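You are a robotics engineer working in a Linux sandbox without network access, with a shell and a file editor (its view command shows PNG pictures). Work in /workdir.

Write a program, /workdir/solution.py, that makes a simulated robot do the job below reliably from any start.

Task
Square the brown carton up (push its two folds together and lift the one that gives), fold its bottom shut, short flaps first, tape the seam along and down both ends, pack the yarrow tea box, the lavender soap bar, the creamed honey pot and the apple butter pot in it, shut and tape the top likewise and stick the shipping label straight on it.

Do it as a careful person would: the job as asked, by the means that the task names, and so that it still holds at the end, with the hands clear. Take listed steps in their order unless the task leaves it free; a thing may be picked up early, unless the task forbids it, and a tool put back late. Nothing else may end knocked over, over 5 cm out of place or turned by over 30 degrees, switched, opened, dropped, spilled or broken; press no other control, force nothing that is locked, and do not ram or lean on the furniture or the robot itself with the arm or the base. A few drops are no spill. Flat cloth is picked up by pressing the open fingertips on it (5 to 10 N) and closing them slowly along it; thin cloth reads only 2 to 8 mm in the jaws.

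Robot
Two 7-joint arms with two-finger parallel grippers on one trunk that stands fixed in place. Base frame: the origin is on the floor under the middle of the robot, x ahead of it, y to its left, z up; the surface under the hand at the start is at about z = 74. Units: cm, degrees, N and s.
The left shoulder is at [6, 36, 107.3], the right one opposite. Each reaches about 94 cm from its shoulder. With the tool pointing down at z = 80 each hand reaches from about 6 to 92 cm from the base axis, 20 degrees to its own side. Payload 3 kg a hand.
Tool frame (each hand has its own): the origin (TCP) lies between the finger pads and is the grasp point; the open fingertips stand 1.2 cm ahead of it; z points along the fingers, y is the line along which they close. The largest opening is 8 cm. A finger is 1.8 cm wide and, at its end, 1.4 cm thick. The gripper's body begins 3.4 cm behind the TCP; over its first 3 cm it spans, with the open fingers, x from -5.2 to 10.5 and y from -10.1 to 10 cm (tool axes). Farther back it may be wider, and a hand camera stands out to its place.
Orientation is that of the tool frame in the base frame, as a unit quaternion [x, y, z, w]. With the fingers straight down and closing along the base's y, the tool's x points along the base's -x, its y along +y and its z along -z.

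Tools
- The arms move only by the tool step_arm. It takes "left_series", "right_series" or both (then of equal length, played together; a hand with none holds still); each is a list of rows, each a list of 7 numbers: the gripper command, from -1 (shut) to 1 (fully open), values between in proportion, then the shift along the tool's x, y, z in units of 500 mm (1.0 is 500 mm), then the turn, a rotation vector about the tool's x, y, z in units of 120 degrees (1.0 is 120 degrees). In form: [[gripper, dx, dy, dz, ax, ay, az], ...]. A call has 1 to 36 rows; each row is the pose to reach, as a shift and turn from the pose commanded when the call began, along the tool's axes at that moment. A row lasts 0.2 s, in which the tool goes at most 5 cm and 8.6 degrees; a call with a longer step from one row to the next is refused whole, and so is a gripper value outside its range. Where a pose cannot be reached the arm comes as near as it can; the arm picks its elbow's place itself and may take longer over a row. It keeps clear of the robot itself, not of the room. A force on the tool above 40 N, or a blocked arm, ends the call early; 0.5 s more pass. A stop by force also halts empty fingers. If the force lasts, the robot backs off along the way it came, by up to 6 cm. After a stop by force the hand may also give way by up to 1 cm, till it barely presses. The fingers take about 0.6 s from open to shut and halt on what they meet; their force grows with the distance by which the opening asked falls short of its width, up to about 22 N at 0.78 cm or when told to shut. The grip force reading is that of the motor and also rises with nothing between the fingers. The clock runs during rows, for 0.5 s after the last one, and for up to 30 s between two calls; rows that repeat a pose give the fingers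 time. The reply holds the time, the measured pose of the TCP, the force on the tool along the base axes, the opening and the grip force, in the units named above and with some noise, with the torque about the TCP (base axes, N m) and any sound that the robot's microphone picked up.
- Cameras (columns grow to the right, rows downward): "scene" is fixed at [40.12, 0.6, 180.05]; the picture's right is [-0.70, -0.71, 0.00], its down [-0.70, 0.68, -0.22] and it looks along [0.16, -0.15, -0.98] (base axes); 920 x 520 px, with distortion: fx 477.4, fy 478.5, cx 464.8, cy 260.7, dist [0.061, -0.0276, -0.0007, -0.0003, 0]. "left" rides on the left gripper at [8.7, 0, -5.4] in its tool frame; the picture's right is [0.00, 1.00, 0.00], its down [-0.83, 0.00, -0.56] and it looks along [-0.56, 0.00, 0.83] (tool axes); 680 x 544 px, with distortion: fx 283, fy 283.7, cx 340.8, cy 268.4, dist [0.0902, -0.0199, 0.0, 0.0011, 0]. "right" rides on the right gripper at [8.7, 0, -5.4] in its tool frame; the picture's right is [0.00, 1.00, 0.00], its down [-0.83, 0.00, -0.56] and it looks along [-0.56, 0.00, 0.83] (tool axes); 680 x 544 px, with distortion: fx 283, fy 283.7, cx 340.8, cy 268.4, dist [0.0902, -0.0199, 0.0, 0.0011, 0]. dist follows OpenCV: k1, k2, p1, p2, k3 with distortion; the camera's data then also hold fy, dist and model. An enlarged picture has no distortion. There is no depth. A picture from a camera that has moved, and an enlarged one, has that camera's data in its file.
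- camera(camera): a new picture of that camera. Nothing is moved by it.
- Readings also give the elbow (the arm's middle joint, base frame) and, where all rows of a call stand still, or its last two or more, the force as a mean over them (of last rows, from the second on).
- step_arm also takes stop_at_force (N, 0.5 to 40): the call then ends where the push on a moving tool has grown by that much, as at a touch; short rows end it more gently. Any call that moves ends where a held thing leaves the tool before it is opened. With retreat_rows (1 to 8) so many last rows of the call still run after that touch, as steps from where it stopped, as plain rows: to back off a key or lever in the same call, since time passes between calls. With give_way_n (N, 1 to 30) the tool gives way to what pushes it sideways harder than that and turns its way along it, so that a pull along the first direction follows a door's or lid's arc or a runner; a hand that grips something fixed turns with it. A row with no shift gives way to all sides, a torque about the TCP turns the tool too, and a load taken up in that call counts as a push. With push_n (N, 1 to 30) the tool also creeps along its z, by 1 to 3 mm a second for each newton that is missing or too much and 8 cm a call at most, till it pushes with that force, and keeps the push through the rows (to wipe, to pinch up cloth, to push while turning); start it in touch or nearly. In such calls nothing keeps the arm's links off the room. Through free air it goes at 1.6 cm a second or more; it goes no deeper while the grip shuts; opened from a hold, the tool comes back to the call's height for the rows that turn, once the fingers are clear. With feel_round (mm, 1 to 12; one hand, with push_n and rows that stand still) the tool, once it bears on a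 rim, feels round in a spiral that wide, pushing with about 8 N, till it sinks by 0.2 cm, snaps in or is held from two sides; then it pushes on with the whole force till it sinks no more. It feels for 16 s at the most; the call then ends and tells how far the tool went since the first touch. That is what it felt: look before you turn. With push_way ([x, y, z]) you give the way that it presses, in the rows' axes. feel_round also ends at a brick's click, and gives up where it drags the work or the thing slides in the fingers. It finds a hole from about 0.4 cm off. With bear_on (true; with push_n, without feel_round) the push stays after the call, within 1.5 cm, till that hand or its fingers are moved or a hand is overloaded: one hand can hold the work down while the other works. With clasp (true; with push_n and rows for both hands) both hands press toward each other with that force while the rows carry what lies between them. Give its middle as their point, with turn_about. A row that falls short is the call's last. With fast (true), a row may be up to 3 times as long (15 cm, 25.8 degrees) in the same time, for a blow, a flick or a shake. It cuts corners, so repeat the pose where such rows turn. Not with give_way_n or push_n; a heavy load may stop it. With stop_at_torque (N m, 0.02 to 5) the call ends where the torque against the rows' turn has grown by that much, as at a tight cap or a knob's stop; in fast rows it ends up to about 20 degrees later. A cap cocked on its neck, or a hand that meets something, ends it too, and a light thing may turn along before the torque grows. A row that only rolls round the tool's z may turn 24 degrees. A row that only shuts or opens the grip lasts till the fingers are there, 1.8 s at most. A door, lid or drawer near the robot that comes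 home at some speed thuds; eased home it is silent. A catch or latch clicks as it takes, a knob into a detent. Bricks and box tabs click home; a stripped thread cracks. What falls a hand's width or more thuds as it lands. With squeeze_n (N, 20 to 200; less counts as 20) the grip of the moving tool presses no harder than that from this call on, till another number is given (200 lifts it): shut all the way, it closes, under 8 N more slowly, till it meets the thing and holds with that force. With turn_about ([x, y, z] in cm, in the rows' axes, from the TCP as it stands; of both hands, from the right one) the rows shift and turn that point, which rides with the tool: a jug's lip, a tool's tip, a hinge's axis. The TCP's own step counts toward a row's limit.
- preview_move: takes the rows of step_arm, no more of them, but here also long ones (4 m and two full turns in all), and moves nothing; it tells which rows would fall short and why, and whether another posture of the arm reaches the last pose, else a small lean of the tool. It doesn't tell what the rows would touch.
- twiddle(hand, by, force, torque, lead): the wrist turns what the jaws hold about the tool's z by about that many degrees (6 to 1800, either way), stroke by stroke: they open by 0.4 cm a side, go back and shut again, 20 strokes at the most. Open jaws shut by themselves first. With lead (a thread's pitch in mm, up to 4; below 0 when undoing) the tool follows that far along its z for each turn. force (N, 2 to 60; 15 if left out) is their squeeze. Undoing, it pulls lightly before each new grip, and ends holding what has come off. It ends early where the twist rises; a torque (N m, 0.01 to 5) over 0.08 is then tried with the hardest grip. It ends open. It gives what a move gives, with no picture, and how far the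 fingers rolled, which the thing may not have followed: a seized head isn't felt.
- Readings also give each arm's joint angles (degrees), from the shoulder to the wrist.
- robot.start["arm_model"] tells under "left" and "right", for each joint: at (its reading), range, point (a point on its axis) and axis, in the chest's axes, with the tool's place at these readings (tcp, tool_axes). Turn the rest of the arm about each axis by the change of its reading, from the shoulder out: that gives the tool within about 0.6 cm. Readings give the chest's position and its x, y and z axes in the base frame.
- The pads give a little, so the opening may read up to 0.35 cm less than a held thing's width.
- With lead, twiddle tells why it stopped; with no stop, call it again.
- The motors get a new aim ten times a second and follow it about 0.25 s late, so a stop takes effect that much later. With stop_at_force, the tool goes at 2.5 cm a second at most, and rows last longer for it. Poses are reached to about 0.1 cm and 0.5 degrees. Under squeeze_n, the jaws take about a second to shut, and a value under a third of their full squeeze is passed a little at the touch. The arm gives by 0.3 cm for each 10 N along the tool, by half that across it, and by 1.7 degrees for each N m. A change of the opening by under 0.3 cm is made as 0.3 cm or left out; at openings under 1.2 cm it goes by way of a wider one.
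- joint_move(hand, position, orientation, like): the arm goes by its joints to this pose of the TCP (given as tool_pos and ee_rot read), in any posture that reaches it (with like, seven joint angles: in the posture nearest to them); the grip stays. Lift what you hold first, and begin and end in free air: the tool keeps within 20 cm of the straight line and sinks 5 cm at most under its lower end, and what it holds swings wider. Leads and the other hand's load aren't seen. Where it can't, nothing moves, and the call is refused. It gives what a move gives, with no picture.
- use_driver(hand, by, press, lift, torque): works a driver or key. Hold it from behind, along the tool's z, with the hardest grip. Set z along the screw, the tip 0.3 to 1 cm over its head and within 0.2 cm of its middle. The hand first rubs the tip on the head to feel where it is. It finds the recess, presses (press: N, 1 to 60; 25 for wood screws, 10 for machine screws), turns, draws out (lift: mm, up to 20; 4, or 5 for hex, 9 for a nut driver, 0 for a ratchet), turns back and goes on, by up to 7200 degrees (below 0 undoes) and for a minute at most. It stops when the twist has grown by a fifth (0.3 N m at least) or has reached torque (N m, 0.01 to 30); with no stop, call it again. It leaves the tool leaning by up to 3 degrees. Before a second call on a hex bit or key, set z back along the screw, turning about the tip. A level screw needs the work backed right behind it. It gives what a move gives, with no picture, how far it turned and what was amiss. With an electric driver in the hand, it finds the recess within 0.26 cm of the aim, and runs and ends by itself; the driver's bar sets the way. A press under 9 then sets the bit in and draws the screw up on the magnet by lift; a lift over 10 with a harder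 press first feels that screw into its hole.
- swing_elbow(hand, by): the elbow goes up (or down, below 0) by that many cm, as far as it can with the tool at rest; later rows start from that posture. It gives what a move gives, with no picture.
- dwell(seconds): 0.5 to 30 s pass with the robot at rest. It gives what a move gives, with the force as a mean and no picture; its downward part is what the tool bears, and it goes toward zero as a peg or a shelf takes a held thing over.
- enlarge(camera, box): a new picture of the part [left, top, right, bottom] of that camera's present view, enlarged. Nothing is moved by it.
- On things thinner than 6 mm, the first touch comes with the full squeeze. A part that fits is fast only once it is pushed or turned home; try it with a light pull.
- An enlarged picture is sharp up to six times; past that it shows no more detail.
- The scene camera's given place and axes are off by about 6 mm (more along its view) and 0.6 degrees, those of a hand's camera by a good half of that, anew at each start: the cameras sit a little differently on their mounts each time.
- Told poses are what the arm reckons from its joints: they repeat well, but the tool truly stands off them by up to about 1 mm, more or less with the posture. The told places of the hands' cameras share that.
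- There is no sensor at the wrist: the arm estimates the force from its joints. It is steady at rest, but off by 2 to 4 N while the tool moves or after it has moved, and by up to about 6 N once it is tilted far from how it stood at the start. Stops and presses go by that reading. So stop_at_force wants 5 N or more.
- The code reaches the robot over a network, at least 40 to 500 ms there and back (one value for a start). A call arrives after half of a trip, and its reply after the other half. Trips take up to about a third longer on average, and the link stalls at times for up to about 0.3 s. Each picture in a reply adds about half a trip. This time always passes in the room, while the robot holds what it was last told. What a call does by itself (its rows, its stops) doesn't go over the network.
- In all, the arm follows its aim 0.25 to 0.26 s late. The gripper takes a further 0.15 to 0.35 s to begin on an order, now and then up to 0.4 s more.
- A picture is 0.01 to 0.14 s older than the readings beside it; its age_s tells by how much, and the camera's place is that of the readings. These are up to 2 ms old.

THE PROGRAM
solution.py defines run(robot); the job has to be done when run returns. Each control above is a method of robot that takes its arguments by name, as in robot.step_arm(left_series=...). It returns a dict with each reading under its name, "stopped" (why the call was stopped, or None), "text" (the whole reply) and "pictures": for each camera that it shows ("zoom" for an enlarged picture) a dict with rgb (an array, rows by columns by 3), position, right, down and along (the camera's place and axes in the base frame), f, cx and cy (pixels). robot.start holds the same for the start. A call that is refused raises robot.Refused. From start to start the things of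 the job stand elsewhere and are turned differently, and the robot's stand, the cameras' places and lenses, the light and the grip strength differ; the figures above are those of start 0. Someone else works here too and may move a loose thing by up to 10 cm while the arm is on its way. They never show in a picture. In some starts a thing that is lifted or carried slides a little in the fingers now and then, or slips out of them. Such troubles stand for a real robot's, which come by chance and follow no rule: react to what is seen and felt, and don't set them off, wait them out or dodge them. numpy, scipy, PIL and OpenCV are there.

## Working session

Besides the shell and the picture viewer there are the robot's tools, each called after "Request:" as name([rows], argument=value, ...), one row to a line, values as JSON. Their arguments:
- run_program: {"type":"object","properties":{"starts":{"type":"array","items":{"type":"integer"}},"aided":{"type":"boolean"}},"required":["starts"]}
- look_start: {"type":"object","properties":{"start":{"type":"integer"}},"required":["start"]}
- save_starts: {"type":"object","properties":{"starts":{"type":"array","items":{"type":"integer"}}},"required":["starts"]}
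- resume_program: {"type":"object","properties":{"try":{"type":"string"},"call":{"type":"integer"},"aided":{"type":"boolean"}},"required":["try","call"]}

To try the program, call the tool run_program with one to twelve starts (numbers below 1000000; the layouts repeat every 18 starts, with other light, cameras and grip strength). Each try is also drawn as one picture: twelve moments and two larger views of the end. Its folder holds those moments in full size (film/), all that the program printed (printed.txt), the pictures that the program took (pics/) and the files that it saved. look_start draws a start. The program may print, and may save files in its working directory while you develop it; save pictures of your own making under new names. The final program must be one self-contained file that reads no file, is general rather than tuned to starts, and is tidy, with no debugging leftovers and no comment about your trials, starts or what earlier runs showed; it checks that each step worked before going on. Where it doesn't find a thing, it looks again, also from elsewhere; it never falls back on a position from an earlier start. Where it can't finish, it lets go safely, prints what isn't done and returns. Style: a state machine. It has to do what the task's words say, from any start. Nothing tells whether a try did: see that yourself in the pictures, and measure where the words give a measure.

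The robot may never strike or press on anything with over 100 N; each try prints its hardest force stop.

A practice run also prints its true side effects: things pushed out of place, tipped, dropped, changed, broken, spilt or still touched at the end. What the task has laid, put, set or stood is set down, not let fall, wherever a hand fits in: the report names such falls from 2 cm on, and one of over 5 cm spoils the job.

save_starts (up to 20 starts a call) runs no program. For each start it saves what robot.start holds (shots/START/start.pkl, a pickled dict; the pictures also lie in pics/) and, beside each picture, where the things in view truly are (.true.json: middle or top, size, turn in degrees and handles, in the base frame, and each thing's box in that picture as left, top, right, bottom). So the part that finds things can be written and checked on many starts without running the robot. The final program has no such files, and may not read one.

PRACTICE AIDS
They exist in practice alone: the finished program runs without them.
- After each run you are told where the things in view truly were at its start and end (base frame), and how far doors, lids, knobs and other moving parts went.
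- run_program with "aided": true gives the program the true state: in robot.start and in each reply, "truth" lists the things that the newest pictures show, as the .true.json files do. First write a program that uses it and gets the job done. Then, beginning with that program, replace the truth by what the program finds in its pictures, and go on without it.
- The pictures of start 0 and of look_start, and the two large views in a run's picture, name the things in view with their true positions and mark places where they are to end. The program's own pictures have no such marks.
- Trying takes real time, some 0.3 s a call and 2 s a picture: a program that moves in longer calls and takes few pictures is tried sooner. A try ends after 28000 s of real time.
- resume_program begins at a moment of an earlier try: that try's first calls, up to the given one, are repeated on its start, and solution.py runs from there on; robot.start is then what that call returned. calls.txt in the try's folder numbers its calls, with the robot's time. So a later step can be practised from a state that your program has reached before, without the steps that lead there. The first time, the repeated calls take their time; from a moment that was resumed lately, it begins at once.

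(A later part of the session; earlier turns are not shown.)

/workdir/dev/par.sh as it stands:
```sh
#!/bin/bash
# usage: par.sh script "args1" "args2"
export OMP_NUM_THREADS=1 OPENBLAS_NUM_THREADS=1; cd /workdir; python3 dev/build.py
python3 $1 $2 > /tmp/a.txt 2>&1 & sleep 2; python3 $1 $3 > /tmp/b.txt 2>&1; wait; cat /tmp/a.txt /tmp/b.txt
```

```bash
cd /workdir; cat src/6_job.py
```

```text
# -------------------------------------------------------------------------------------------- the job

TRIES = 6
SURVEY_POSES = [{LEFT: ((64, 16, 112), 0, 22), RIGHT: ((64, -52, 112), 0, 22)},
                {LEFT: ((64, 2, 110), -85, 10), RIGHT: ((64, -32, 110), 85, 10)},
                {LEFT: ((52, 24, 118), -30, 15), RIGHT: ((52, -40, 118), 30, 15)}]


def is_for_a_good(trouble):
    """Whether the trouble is only that one of the goods stands in the way."""
    return isinstance(trouble, Blocked) and trouble.name in KINDS


def cheapest(options, plan_for, enough=3):
    """Of the first few options that can be planned, the one with the cheapest plan, and that plan."""
    plans, troubles = [], [Cramped("there is no place for the move")]
    for option in options:
        try:
            plans.append((option, plan_for(option)))
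        except Trouble as trouble:
            troubles.append(trouble)
        if len(plans) == enough:
            break
    if not plans:
        raise max(troubles[::-1], key=is_for_a_good)
    return min(plans, key=lambda entry: entry[1].cost)


def squaring_moves(gaping, along, fold):
    squared = square_up(gaping, along)
    return [squared, stand_up(squared.goal, replace(fold, yaw=72))]


def opening_moves(flat, fold):
    gaping = push_folds(flat)
    return [gaping, *squaring_moves(gaping.goal, 6, fold)]


def folding_moves(fold):
    """The short flaps have to be within reach even if the carton lags behind the hands that bring it."""
    lagging = fold.put(fold.at(0.5, -1.5, 0), **LONG_SPREAD)
    return [spread_long_flaps(replace(fold, yaw=72), fold), fold_short_flaps(lagging),
            spread_long_flaps(replace(fold, stance=UPRIGHT, yaw=20), fold),
            fold_short_flaps(replace(lagging, stance=UPRIGHT, yaw=fold.yaw - 8))]


def taping_moves(fold, tape, gun):
    shut = [fold_long_flaps(replace(fold, stance=stance, **LONG_SPREAD, **SHORT_SHUT), tape)
            for stance in (INVERTED, UPRIGHT)]
    taped = [whole_taping(move.goal, gun, gun) for move in shut]
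    turned = turn_over(taped[0].goal, tape)
    return [*shut, *taped, turned, spread_long_flaps(turned.goal, fold)]


def room_for(moves):
    """The balls near the table that cover the hands and the carton in these moves."""
    balls = np.vstack([part for move in moves for part in (swept(move.legs, move.opening), move.carton_balls())])
    return balls[balls[:, 2] - balls[:, 3] < TABLE + 7]


def grasp_yaws(good):
    """The yaws at which the left hand can take the good."""
    yaws = range(-210, 91, 30) if good.kind.round else wrap(good.yaw, 180) + np.array([-180, 0, 180])
    return [yaw for yaw in yaws if -240 < yaw < 110]


def moving_ways(good):
    return [Way(yaw, yaw, lean, 9) for lean, yaw in product((good.kind.lean, 0, 30), grasp_yaws(good))]


def packing_ways(good, carton):
    return [Way(yaw, carton.yaw - 270, good.kind.lean, 23) for yaw in grasp_yaws(good)]


def place_in(carton, name, under=None):
    return Good(*carton.at(0, KINDS[name].aside, 0)[:2], carton.yaw + 90, name, under.top if under else TABLE + CARD)


def jaws_for(good):
    return good.kind.size[1] + 1.8


class Job:
    """The states are the methods from `survey` on. Each one does a step and looks at the result; `next_state` then
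    tells from what was seen which step is due, so a step that did not work is done again."""

    def __init__(self, robot):
        self.robot, self.things = robot, {}
        self.rig = Rig(robot, self.things)
        self.mounts = {hand: np.zeros(6) for hand in HANDS}
        self.flat_site = self.fold_site = self.tape_site = self.gun_home = self.keep_out = None
        self.packed, self.taped, self.label = {}, [], None
        self.in_way, self.needed, self.put_off = None, np.empty((0, 4)), set()
        self.carton_guesses, self.new_tape, self.pressed, self.finished = [], False, False, False
        self.tries, self.attempt = Counter(), 0

    @property
    def carton(self):
        return self.things[CARTON]

    @property
    def gun(self):
        return self.things[GUN]

    def run(self):
        state = self.survey
        while not self.finished:
            self.attempt = self.tries[self.step(state)]
            self.tries[self.step(state)] += 1
            if self.attempt >= TRIES * (4 if state in (self.make_room, self.recover, self.finish) else 1):
                self.finished, state = state == self.finish, self.finish
                continue
            try:
                state = state() or self.next_state()
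            except Trouble as trouble:
                print(f"{state.__name__}: {trouble}")
                state = self.state_after(trouble, state)
        for part in self.not_done():
            print("Not done:", part)

    def step(self, state):
        return state.__name__, len(self.packed), len(self.taped)

    def may_try(self, state):
        """Whether a step that the job can do without has tries left."""
        return self.tries[self.step(state)] < TRIES - 2

    def next_state(self):
        carton, to_pack = self.carton, self.taped and len(self.packed) < len(KINDS)
        if self.new_tape:
            return self.inspect
        tend_gun = {Gun.ON_EDGE: self.tip_gun, Gun.FLIPPED: self.flip_gun}.get(self.gun.roll, self.put_gun_back)
        if (self.gun.roll or not self.gun.is_near(self.gun_home, 3, 15, 360)) and self.may_try(tend_gun):
            return tend_gun
        if carton.stance == LYING:
            unhandy = (name for name in KINDS if name not in self.put_off and not self.is_handy(self.things[name]))
            self.in_way = next(unhandy, None)
            if self.in_way:
                return self.make_room
            if carton.corner < 10:
                return self.open_up if carton.is_near(self.flat_site, 2.5, 5) else self.lay_out
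            return self.square if carton.corner < 82 else self.stand
        if carton.stance == INVERTED and INVERTED in self.taped:
            return self.turn
        if UPRIGHT in self.taped:
            return self.finish if self.pressed else self.press if self.label else self.stick
        if carton.sealed:
            return self.tape
        if min(carton.left, carton.right) > 25 and not to_pack:
            is_ready = min(carton.left, carton.right) > 37 and carton.lines_up_with(self.tape_site)
            return self.tape if is_ready else self.fold_long
        if min(carton.far, carton.near) > 82 and not to_pack:
            return self.fold_long
        if not carton.is_spread:
            return self.spread
        if abs(carton.aside_to(self.fold_site)) > 2.5 and self.may_try(self.move_back):
            return self.move_back
        return self.pack if to_pack else self.fold_short

    def state_after(self, trouble, state):
        if state in (self.survey, self.inspect, self.finish):
            return state
        if is_for_a_good(trouble):
            self.in_way, self.needed = trouble.name, trouble.balls
            return self.make_room
        if state == self.make_room and not isinstance(trouble, (Moved, Lost)):
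            flat_in_way = isinstance(trouble, Blocked) and trouble.name == CARTON and self.carton.corner < 10
            open_in_way = isinstance(trouble, Cramped) and self.carton.is_spread
            if (flat_in_way or open_in_way) and self.may_try(self.move_aside):
                return self.move_aside
            self.put_off.add(self.in_way)
        if isinstance(trouble, Cramped) and self.may_try(self.move_back):
            adrift = self.carton.stance == INVERTED and not self.carton.is_near(self.tape_site, 1.5, 4)
            if state == self.fold_short or (state == self.tape and adrift):
                return self.move_back
        return self.next_state() if isinstance(trouble, Moved) else self.recover

    def not_done(self):
        stands = CARTON in self.things and self.carton.stance != LYING
        straight = self.pressed and abs(wrap(self.label.yaw - self.carton.yaw, 180)) < 5
        parts = {"squaring the carton up": stands, "shutting and taping its bottom": INVERTED in self.taped,
                 **{f"packing the {name}": name in self.packed for name in KINDS},
                 "shutting and taping its top": UPRIGHT in self.taped, "sticking the label on straight": straight}
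        return [part for part, done in parts.items() if not done]

    # ---- looking

    def views(self):
        balls = np.vstack([part for hand in HANDS for part in self.rig.balls(hand)])
        pictures = {hand: self.robot.camera(camera=hand)["pictures"][hand] for hand in HANDS}
        return [View(pictures[hand], self.mounts[hand], balls) for hand in HANDS]

    def views_all_round(self):
        views = []
        for poses in SURVEY_POSES[:2 + (self.attempt > 0)]:
            self.rig.bring({hand: self.rig.natural(hand, Pose(np.array(place, float), leaning(-heading(yaw), lean)))
                            for hand, (place, yaw, lean) in poses.items()})
            views += self.views()
        return views

    def look(self, *names, angles=()):
        """Finds the named things anew, and any loose thing that has left its place in sight."""
        views = self.views()
        for name in [*names, *(name for name in (GUN, *KINDS) if name in self.things and name not in names)]:
            thing, others = self.things[name], shapes_of(self.things, [name])
            if name in names or (is_in_sight(thing, views, others) and not is_there(thing, views, others, 0.5)):
                seen = locate(thing, views, others, angles=angles * (name == CARTON))
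                if seen and (name in names or not seen.is_near(thing, 1.5, 10)):
                    self.things[name] = seen
                elif name in names:
                    raise Lost(f"the {name} is not in sight")
        return views

    def find_carton(self, views):
        """Finds the carton in any of the shapes that its last move may have left it in."""
        others = shapes_of(self.things, [CARTON])
        fits = [locate(guess, views, others, angles=guess.ANGLES) for guess in self.carton_guesses or [self.carton]]
        if not any(fits):
            raise Lost("the carton is not in sight")
        self.things[CARTON] = max(filter(None, fits), key=lambda fit: merits(fit, views, others).mean())
        self.carton_guesses = []

    def find_gun(self):
        """Looks down on the gun's end of the bench, and finds the gun there whichever way it lies."""
        views, others, beyond_reach = [], shapes_of(self.things, [GUN]), max(self.gun_home.x - 60, 0)
        for place, yaw in (((-4, -8, 110), 0), ((0, 8, 110), -60)):
            pose = Pose(self.gun_home.place + place - beyond_reach * X, leaning(-heading(yaw), 20 - beyond_reach))
            self.rig.bring({RIGHT: self.rig.natural(RIGHT, pose), LEFT: self.rig.rest_posture(LEFT)})
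            views += self.views()
        fits = [locate(replace(self.gun_home, roll=roll), views, others, (24, 30), 180) for roll in Gun.RESTS]
        self.things[GUN] = max(filter(None, fits), key=lambda fit: merits(fit, views, others).mean(), default=self.gun)

    def approach(self, plan, openings, *names):
        """Brings the hands to the start of a move, and looks from there whether the plan still holds."""
        before = dict(self.things)
        self.rig.grip(openings)
        self.rig.begin(plan)
        self.look(*names)
        for name, thing in self.things.items():
            if not thing.is_near(before[name], 2, 8):
                raise Moved(f"the {name} has moved")

    # ---- planning

    def check_way(self, name, balls):
        """Makes sure that the thing comes up against no other where these balls are."""
        now = self.things[name].balls()
        for other, thing in sorted(self.things.items(), key=lambda entry: entry[0] in KINDS):
            if other not in (name, BENCH) and room(balls, thing.blocks()) < min(0.8, room(now, thing.blocks()) - 0.2):
                raise Blocked(other, balls)

    def plan_move(self, move):
        self.check_way(CARTON, move.carton_balls())
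        return self.rig.plan(move.legs, move.opening, move.touching, move.start)

    def cost_of(self, moves):
        """What it costs the arms to make the moves and to clear the goods away for them."""
        balls, goods = room_for(moves), {name: self.things.pop(name) for name in KINDS}
        try:
            return (sum(self.plan_move(move).cost for move in moves)
                    + 8 * sum(room(balls, good.blocks()) < 0.5 for good in goods.values()))
        except Trouble:
            return np.inf
        finally:
            self.things.update(goods)

    def choose_sites(self):
        """Picks where on the bench the carton is opened, where its short flaps are folded and where it is taped."""
        def ranked(sites, moves_at, start=None):
            costs = [self.cost_of(moves_at(site)) + 0.15 * np.linalg.norm(site.place - (start or site).place)
                     for site in sites]
            return [sites[i] for i in np.argsort(costs) if costs[i] < np.inf]

        edge, gun = self.things[BENCH].x, self.gun_home
        xs = np.clip(60, edge + 10, max(edge + 12, 48)) + np.array([0, 4, 8])
        flats = [Carton(x + 1, y, -90) for x, y in product(xs, range(-34, -9, 3))]
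        folds = [Carton(x, y, yaw, INVERTED, 90) for x, y, yaw in product(xs, range(-29, -8, 4), (60, 52))]
        for fold in ranked(folds, folding_moves)[:8]:
            across = heading((fold.yaw + 20) / 2 + 90)
            tapes = [fold.put(fold.place + aside * across, yaw=20) for aside in (0, -4, 4, -8)]
            tapes = [site for site in tapes if site.x >= xs[0]]
            for tape in ranked(tapes, lambda site: taping_moves(fold, site, gun), fold)[:1]:
                for flat in ranked(flats, lambda site: opening_moves(site, fold), self.carton):
                    self.flat_site, self.fold_site, self.tape_site = flat, fold, tape
                    moves = opening_moves(flat, fold) + folding_moves(fold) + taping_moves(fold, tape, gun)
                    self.keep_out = room_for(moves)
                    return
        raise Trouble("the bench has no room for the carton")

    def plan_take(self, good, carton=None):
        """A plan to take the good if it stood there, with the carton as it is or as given."""
        return cheapest(moving_ways(good),
                        lambda way: self.rig.plan(carry(good, good, way)[0], jaws_for(good), [good.name], carton), 1)[1]

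    def is_handy(self, good):
        """Whether a good that stands there is out of the way, and can be brought to the carton when its turn comes."""
        carton = self.carton
        if not (carton.stance == UPRIGHT and carton.is_spread and abs(carton.aside_to(self.fold_site)) <= 2.5):
            carton = replace(self.fold_site, stance=UPRIGHT, **LONG_SPREAD)

        def plan_for(way):
            reach, lift, _, _ = carry(good, place_in(carton, good.name), way)
            return self.rig.plan(reach + lift, jaws_for(good), KINDS, carton)
< truncated lines 304-362 >
...e_n=200)
            self.rig.load[RIGHT] = (GUN_BALLS,)
            yield
            self.rig.trail = []
            self.set_down(RIGHT, lower, GUN_JAWS, leave, 4)
            gun = self.gun_home
        finally:
            self.things[GUN] = gun
        self.look(GUN)

    def plan_carry(self, name, goal, way):
        good = self.things[name]
        reach, lift, lower, leave = carry(good, goal, way)
        self.rig.check(reach + lift, jaws_for(good), [name])
        return self.rig.plan(reach + lift + lower + leave, jaws_for(good), [name] + [CARTON] * (goal.foot > TABLE))

    def carry_good(self, name, goal_for, way):
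        """Takes the good, sees how it sits in the fingers, sets it down at its goal and finds it there."""
        good, planned = self.things[name], goal_for()
        reach, lift, lower, _ = carry(good, planned, way)
        self.take(LEFT, reach, good.kind.size[1], squeeze_n=20)
        self.rig.perform(*lift)
        shift = self.rig.aim[LEFT].p - lower[-1].poses[LEFT][-1].p
        nominal = HeldGood(*(planned.place + shift)[:2], planned.yaw, name, planned.foot + shift[2] - 0.15)
        self.things[name] = nominal
        try:
            views = self.look(*[CARTON] * (planned.foot > TABLE))
        finally:
            self.things[name] = good
        held, goal = locate(nominal, views, [], (3, 3), 10) or nominal, goal_for()
        aim = goal.put(goal.place + nominal.place - held.place, yaw=goal.yaw + nominal.yaw - held.yaw,
                       foot=goal.foot + nominal.foot - held.foot)
        _, _, lower, leave = carry(good, aim, way)
        self.set_down(LEFT, lower, jaws_for(good), leave)
        self.things[name] = goal
        self.look(name)

    def free_places(self, good):
        """Places on the bench where the good is clear of the work and of the other things, the best first."""
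        bench, places, needed = self.things[BENCH], [], np.vstack([self.keep_out, self.needed])
        others = [block for name, thing in self.things.items() if name not in (good.name, BENCH)
                  for block in thing.blocks()]
        for x, y in product(np.arange(bench.x + 5, 80, 2), np.arange(-10, bench.y - 5, 2)):
            place = good.put((x, y))
            near, out = room(place.balls(), others), room(needed, place.blocks())
            if near > 1.2 and out > 1.2 and not place.is_near(good, 3, 90):
                cost = 0.08 * np.linalg.norm(place.place - good.place) - min(near, 5) - 0.5 * min(out, 4)
                places.append((cost, place))
        return (place for _, place in sorted(places, key=lambda entry: entry[0]) if self.is_handy(place))

    def slide_free(self, name):
        """Slides a good that the left hand cannot take to where it can, or else toward that hand."""
        good, bench = self.things[name], self.things[BENCH]
        shoulder = {hand: self.rig.arms[hand].points[0] * [1, 1, 0] for hand in HANDS}

        def plan_slide(goal, hand, roll, yaw):
            return self.rig.plan(slide(good, goal, hand, yaw, roll), OPEN if roll else SHUT, [name])

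        def plan_for(option):
            goal, is_last = option
            self.check_way(name, np.vstack([where.balls() for where in good.way_to(goal)]))
            if is_last:
                self.plan_take(goal.put(goal.place + 1.5 * unit(good.place - goal.place)))
            return plan_slide(goal, hand, roll, yaw)

        def distance(where):
            return np.linalg.norm(where.place - shoulder[LEFT])

        holds = [(hand, 0, yaw - 90 * SIDE[hand]) for hand, yaw in product(HANDS, range(-120, 181, 30))]
        try:
            (hand, roll, yaw), _ = cheapest(holds, lambda hold: plan_slide(good, *hold), len(holds))
        except Trouble:
            if good.kind.round:
                raise
            holds = [(hand, 14 * side, yaw_of(good.place - shoulder[hand]) - 90 * side)
                     for hand, side in product(HANDS, (1, -1))]
            (hand, roll, yaw), _ = cheapest(holds, lambda hold: plan_slide(good, *hold))
        goals = [good.put(good.place + far * heading(180 + side * off))
                 for far, off, side in product(range(4, 29, 3), range(5, 100, 10), (-1, 1))]
        goals = [goal for goal in goals if goal.x > bench.x + 6 and goal.y < bench.y - 6]
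        nearer = sorted((goal for goal in goals if distance(goal) < distance(good) - 3), key=distance)
        (goal, _), plan = cheapest([*product(goals, [True]), *product(nearer, [False])], plan_for, 1)
        self.approach(plan, {hand: OPEN if roll else SHUT}, name)
        self.rig.perform(*slide(self.things[name], goal, hand, yaw, roll))
        self.rig.trail, self.things[name] = [], goal
        self.rig.grip({hand: OPEN})
        self.look(name)

    def can_take(self, name):
        """Whether the hand gets at the good, or would once another good is out of its way."""
        try:
            return bool(self.plan_take(self.things[name]))
        except Trouble as trouble:
            if is_for_a_good(trouble):
                raise
            return False

    # ---- states

    def survey(self):
        self.things.update(survey(self.views_all_round(), self.mounts))
        for name in (BENCH, CARTON, GUN, FEEDER, *KINDS):
            if name not in self.things:
                raise Lost(f"the {name} is not in sight")
        self.gun_home = self.gun
        self.choose_sites()

    def lay_out(self):
        self.drag_to(self.flat_site)

    def move_aside(self):
        """The carton gives way to the hand that has to get at a good."""
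        carton, good = self.carton, self.things[self.in_way]
        if carton.stance == LYING:
            return self.drag_to(carton.put(carton.place - 8 * Y, yaw=-90))
        away = -np.sign(carton.aside_to(good))
        far, _ = cheapest(range(1, 13), lambda far: self.plan_take(good, carton.put(carton.at(0, away * far, 0))), 1)
        self.shove_by(away * (far + 1))
        return self.make_room

    def move_back(self):
        """Brings the carton to the site that it has missed or has left for a good's sake."""
        if self.carton.is_spread:
            self.shove_by(max(self.carton.aside_to(self.fold_site), 1, key=abs))
        else:
            self.work(lambda: [shift_inverted(self.carton, self.tape_site)])

    def make_room(self):
        name, good = self.in_way, self.things[self.in_way]
        if not self.can_take(name):
            return self.slide_free(name)
        options = ((goal, way) for goal in self.free_places(good) for way in moving_ways(good))
        (goal, way), plan = cheapest(options, lambda option: self.plan_carry(name, *option), 6)
        self.approach(plan, {LEFT: jaws_for(good)}, name)
        self.carry_good(name, lambda: goal, way)
        return None

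    def open_up(self):
        self.work(lambda: [push_folds(self.carton, 0.15 * self.attempt)])

    def square(self):
        ways = [9, 6, 3] if self.carton.corner < 45 else [0]
        ways.sort(key=lambda along: np.floor(self.cost_of(squaring_moves(self.carton, along, self.fold_site)) / 4))
        self.work(lambda: [square_up(self.carton, along, 10 + 6 * self.attempt) for along in ways])

    def stand(self):
        self.work(lambda: [stand_up(self.carton, replace(self.fold_site, yaw=yaw)) for yaw in (72, 80, 90)])

    def spread(self):
        self.work(lambda: [spread_long_flaps(self.carton, self.fold_site)])

    def fold_short(self):
        self.work(lambda: [fold_short_flaps(self.carton, 8 + 7 * self.attempt)])

    def fold_long(self):
        self.work(lambda: [fold_long_flaps(self.carton, self.tape_site, 18 + 4 * self.attempt)])

    def tape(self):
        if self.gun.roll:
            raise Trouble("the tape gun lies the wrong way up")
        plan = self.plan_move(whole_taping(self.carton, self.gun, self.gun_home))
        self.approach(plan, {LEFT: OPEN, RIGHT: GUN_JAWS}, GUN, CARTON)
        with self.holding_gun(self.carton):
            try:
                self.run_tape()
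            except Trouble as trouble:
                if RIGHT not in self.rig.held:
                    raise
                print(f"tape: {trouble}")
                self.rig.perform(Leg({hand: [self.rig.aim[hand].raised(12)] for hand in HANDS}, 1.5))

    def put_gun_back(self):
        plan = self.rig.plan(sum(fetch_gun(self.gun, self.gun_home), []), GUN_JAWS, [GUN])
        self.approach(plan, {RIGHT: GUN_JAWS}, GUN)
        with self.holding_gun():
            pass

    def tip_gun(self):
        hold, plan = cheapest(product((0, 180), (0, -25, 30)),
                              lambda hold: self.rig.plan(sum(tip_gun(self.gun, *hold), []), OPEN, [GUN]))
        self.approach(plan, {RIGHT: OPEN}, GUN)
        reach, lean, leave = tip_gun(self.gun, *hold)
        self.take(RIGHT, reach, 5.3, squeeze_n=20)
        self.rig.perform(*lean)
        self.let_go(RIGHT, OPEN, leave)
        self.find_gun()

    def flip_gun(self):
        home = self.gun_home
        goals = [home.put(home.at(-6, aside, 0), yaw=home.yaw + by) for aside, by in ((6, 0), (6, -30), (0, -15))]
        way, plan = cheapest(product(goals, (1, -1), (1, -1)),
                             lambda way: self.rig.plan(sum(flip_gun(self.gun, *way), []), GUN_JAWS, [GUN]), 8)
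        self.approach(plan, {RIGHT: GUN_JAWS}, GUN)
        reach, lift, lower, leave = flip_gun(self.gun, *way)
        self.take(RIGHT, reach, 2.2, squeeze_n=20)
        self.rig.perform(*lift)
        self.set_down(RIGHT, lower, GUN_JAWS, leave)
        self.things[GUN] = way[0]
        self.find_gun()

    def run_tape(self):
        """That the roller bears is told on a wall by the wrist's give or the tape's sound, on the lid by the force."""
        rig = self.rig
        rig.perform(*tape_seam(self.carton).hover)
        self.look(CARTON)
        carton = self.carton
        self.carton_guesses = [replace(carton, sealed=False, **LONG_AJAR), replace(carton, sealed=True, **ALL_SHUT)]
        self.new_tape = True
        rig.perform(*tape_seam(carton).to_far_end)
        shift = rig.creep(RIGHT, -0.2 * carton.ahead, lambda: rig.give(RIGHT, ROLLER) @ carton.ahead > 0.45)
        rig.perform(*tape_seam(carton, shift).to_lid)
        free = rig.force(RIGHT)[2]
        shift += rig.creep(RIGHT, -0.1 * Z, lambda: rig.force(RIGHT)[2] - free > 8)
        rig.perform(*tape_seam(carton, shift).far_half)
        rig.grip({LEFT: 4})
        rig.perform(*tape_seam(carton, shift).to_near_end)
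        borne = max(min(rig.give(RIGHT, ROLLER) @ carton.ahead, 0) - 0.4, -0.55)
        for stretch in ("on_near_end", "down_near_end"):
            rig.sounds = ""
            rig.perform(*getattr(tape_seam(carton, shift), stretch))
            shift += rig.creep(RIGHT, 0.15 * carton.ahead,
                               lambda: "rip" in rig.sounds or rig.give(RIGHT, ROLLER) @ carton.ahead < borne)
        taping, rig.sounds = tape_seam(carton, shift), ""
        for cut in taping.cuts:
            if "snap" not in rig.sounds:
                rig.perform(cut)
        rig.perform(*taping.leave)

    def inspect(self):
        """Looks at the tape from both ends of the carton."""
        self.rig.come_free()
        views = []
        for end in (1, -1):
            watches = [watch_end(self.carton, hand, end, *spot) for spot, hand in product(((17, 15), (12, 10)), HANDS)]
            self.rig.begin(cheapest(watches, lambda legs: self.rig.plan(legs, OPEN, []), 2)[1])
            views += self.views()
        self.find_carton(views)
        self.new_tape = False
        if self.carton.sealed and tape_shows(self.carton, views):
            self.taped.append(self.carton.stance)

    def turn(self):
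        self.work(lambda: [turn_over(self.carton, replace(self.tape_site, yaw=yaw)) for yaw in (20, 12)])

    def pack(self):
        def place():
            return place_in(self.carton, name, self.packed.get(KINDS[name].rests_on))

        name = list(KINDS)[len(self.packed)]
        good = self.things[name]
        try:
            way, plan = cheapest(packing_ways(good, self.carton), lambda way: self.plan_carry(name, place(), way), 12)
        except Trouble as trouble:
            raise trouble if is_for_a_good(trouble) else Blocked(name, np.empty((0, 4)))
        self.approach(plan, {LEFT: jaws_for(good)}, name)
        self.carry_good(name, place, way)
        self.packed[name] = self.things.pop(name)

    def stick(self):
        (reach, peel), (lay, leave) = peel_label(self.things[FEEDER]), lay_label(self.carton)
        self.approach(self.rig.plan(reach + peel + lay + leave, 2.7, [FEEDER, CARTON]), {LEFT: 2.7}, FEEDER)
        reach, peel = peel_label(self.things[FEEDER])
        self.rig.perform(*reach)
        self.rig.grip({LEFT: SHUT}, squeeze_n=200)
        self.rig.perform(*peel)
        feeder = self.things[FEEDER]
        if is_there(Label(feeder.x, feeder.y, feeder.yaw), self.views(), [], 0.5):
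            raise Trouble("the label is still on its feeder")
        self.rig.perform(*lay_label(self.carton)[0][:1])
        self.look(CARTON)
        lay, leave = lay_label(self.carton)
        self.rig.perform(*lay[1:])
        self.rig.grip({LEFT: 1.0})
        self.rig.trail = []
        self.label = Label(*self.carton.at(0, LABEL_ASIDE, 0)[:2], self.carton.yaw, self.carton.lid + 0.05)
        self.rig.perform(*leave)

    def press(self):
        def find_label():
            seen = locate(self.label, self.look(CARTON), [], (6, 6))
            if not seen:
                raise Lost("the label is not on the carton")
            return seen

        self.rig.grip({LEFT: OPEN})
        come, dabs, go = press_label(self.label)
        self.rig.begin(self.rig.plan([*come, *sum(dabs, ()), *go], SHUT, [CARTON]))
        self.label = find_label()
        come, dabs, go = press_label(self.label)
        self.rig.grip({LEFT: SHUT})
        self.rig.perform(*come)
        for near, down, up in dabs:
            self.rig.perform(near)
            self.rig.feel(down, 8)
            self.rig.perform(up)
        self.rig.perform(*go)
        self.rig.grip({LEFT: OPEN})
        self.rig.trail = []
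        self.label, self.pressed = find_label(), True

    def recover(self):
        """Frees the hands, and looks for the loose things from several sides: near their last places, then all over."""
        self.rig.come_free()
        views = self.views_all_round()
        self.find_carton(views)
        for name in [name for name in KINDS if name in self.things]:
            others = shapes_of(self.things, [name])
            seen = locate(self.things[name], views, others) or search_bench(name, self.things[BENCH], views, others)
            if not seen:
                raise Lost(f"the {name} is not in sight")
            self.things[name] = seen
        self.find_gun()

    def finish(self):
        self.rig.come_free()
        self.rig.rest()
        self.finished = True
        return self.finish


def run(robot):
    Job(robot).run()
```

```bash
cd /workdir; sed -n 300,366p src/6_job.py; (dev/par.sh dev/dry.py "0 1 2 3 4 5 6 7 8" "9 10 11 12 13 14 15 16 17" > /tmp/dry_all.txt 2>&1 &) ; sleep 1; echo started
```

```text
        def plan_for(way):
            reach, lift, _, _ = carry(good, place_in(carton, good.name), way)
            return self.rig.plan(reach + lift, jaws_for(good), KINDS, carton)

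        try:
            return room(self.keep_out, good.blocks()) > 0.5 and bool(cheapest(packing_ways(good, carton), plan_for, 1))
        except Trouble:
            return False

    # ---- moves that several states share

    def work(self, moves):
        """Makes the first move on the carton that can be made, and looks at what came of it."""
        index, plan = cheapest(range(len(moves())), lambda index: self.plan_move(moves()[index]), 1)
        self.approach(plan, dict.fromkeys(HANDS, moves()[index].opening), CARTON)
        move = moves()[index]
        start, goal = self.carton_guesses = [move.start, move.goal]
        self.rig.perform(*move.legs)
        self.rig.trail, self.things[CARTON], self.put_off = [], goal, set()
        self.look(CARTON, angles=[name for name in goal.ANGLES if abs(getattr(goal, name) - getattr(start, name)) > 3])
        self.carton_guesses = []

    def drag_to(self, site):
        holds = list(product((0, 4), (5, -3, -10)))
        self.work(lambda: [drag_flat(self.carton, site, lean, nearer) for nearer, lean in holds])

    def shove_by(self, aside):
        hands = HANDS if aside > 0 else HANDS[::-1]
        self.work(lambda: [shove(self.carton, aside, hand) for hand in hands])

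    def take(self, hand, reach, width, **options):
        """Goes down round a thing, feeling for a touch, and grips it."""
        self.rig.perform(*reach[:-1])
        if self.rig.feel(reach[-1], 14):
            raise Trouble("the fingers came down on something")
        self.rig.grip({hand: SHUT}, **options)
        if abs(self.rig.width(hand) - width) > 0.6:
            raise Trouble("the fingers missed their hold")
        self.rig.held[hand] = self.rig.width(hand)

    def set_down(self, hand, lower, opening, leave, leeway=1.2):
        """Lowers a thing until it bears on what is under it, and only then lets go."""
        self.rig.perform(*lower[:-1])
        self.rig.feel(lower[-1], 10)
        if self.rig.aim[hand].p[2] > lower[-1].poses[hand][-1].p[2] + leeway:
            raise Trouble("the thing does not go down into its place")
        self.let_go(hand, opening, leave)

    def let_go(self, hand, opening, leave):
        self.rig.grip({hand: opening})
        self.rig.trail = []
        self.rig.perform(*leave)

    @contextmanager
    def holding_gun(self, carton=None):
        """Takes the gun and lifts it, high if for a carton; afterwards lays it in its home and finds it there."""
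        reach, lift, lower, leave = fetch_gun(self.gun, self.gun_home, carton)
        self.take(RIGHT, reach, 2.2, squeeze_n=20)
        gun = self.things.pop(GUN)
        try:
            self.rig.perform(*lift)
            self.rig.grip({RIGHT: SHUT}, squeeze_n=200)
            self.rig.load[RIGHT] = (GUN_BALLS,)
            yield
            self.rig.trail = []
            self.set_down(RIGHT, lower, GUN_JAWS, leave, 4)
started
```

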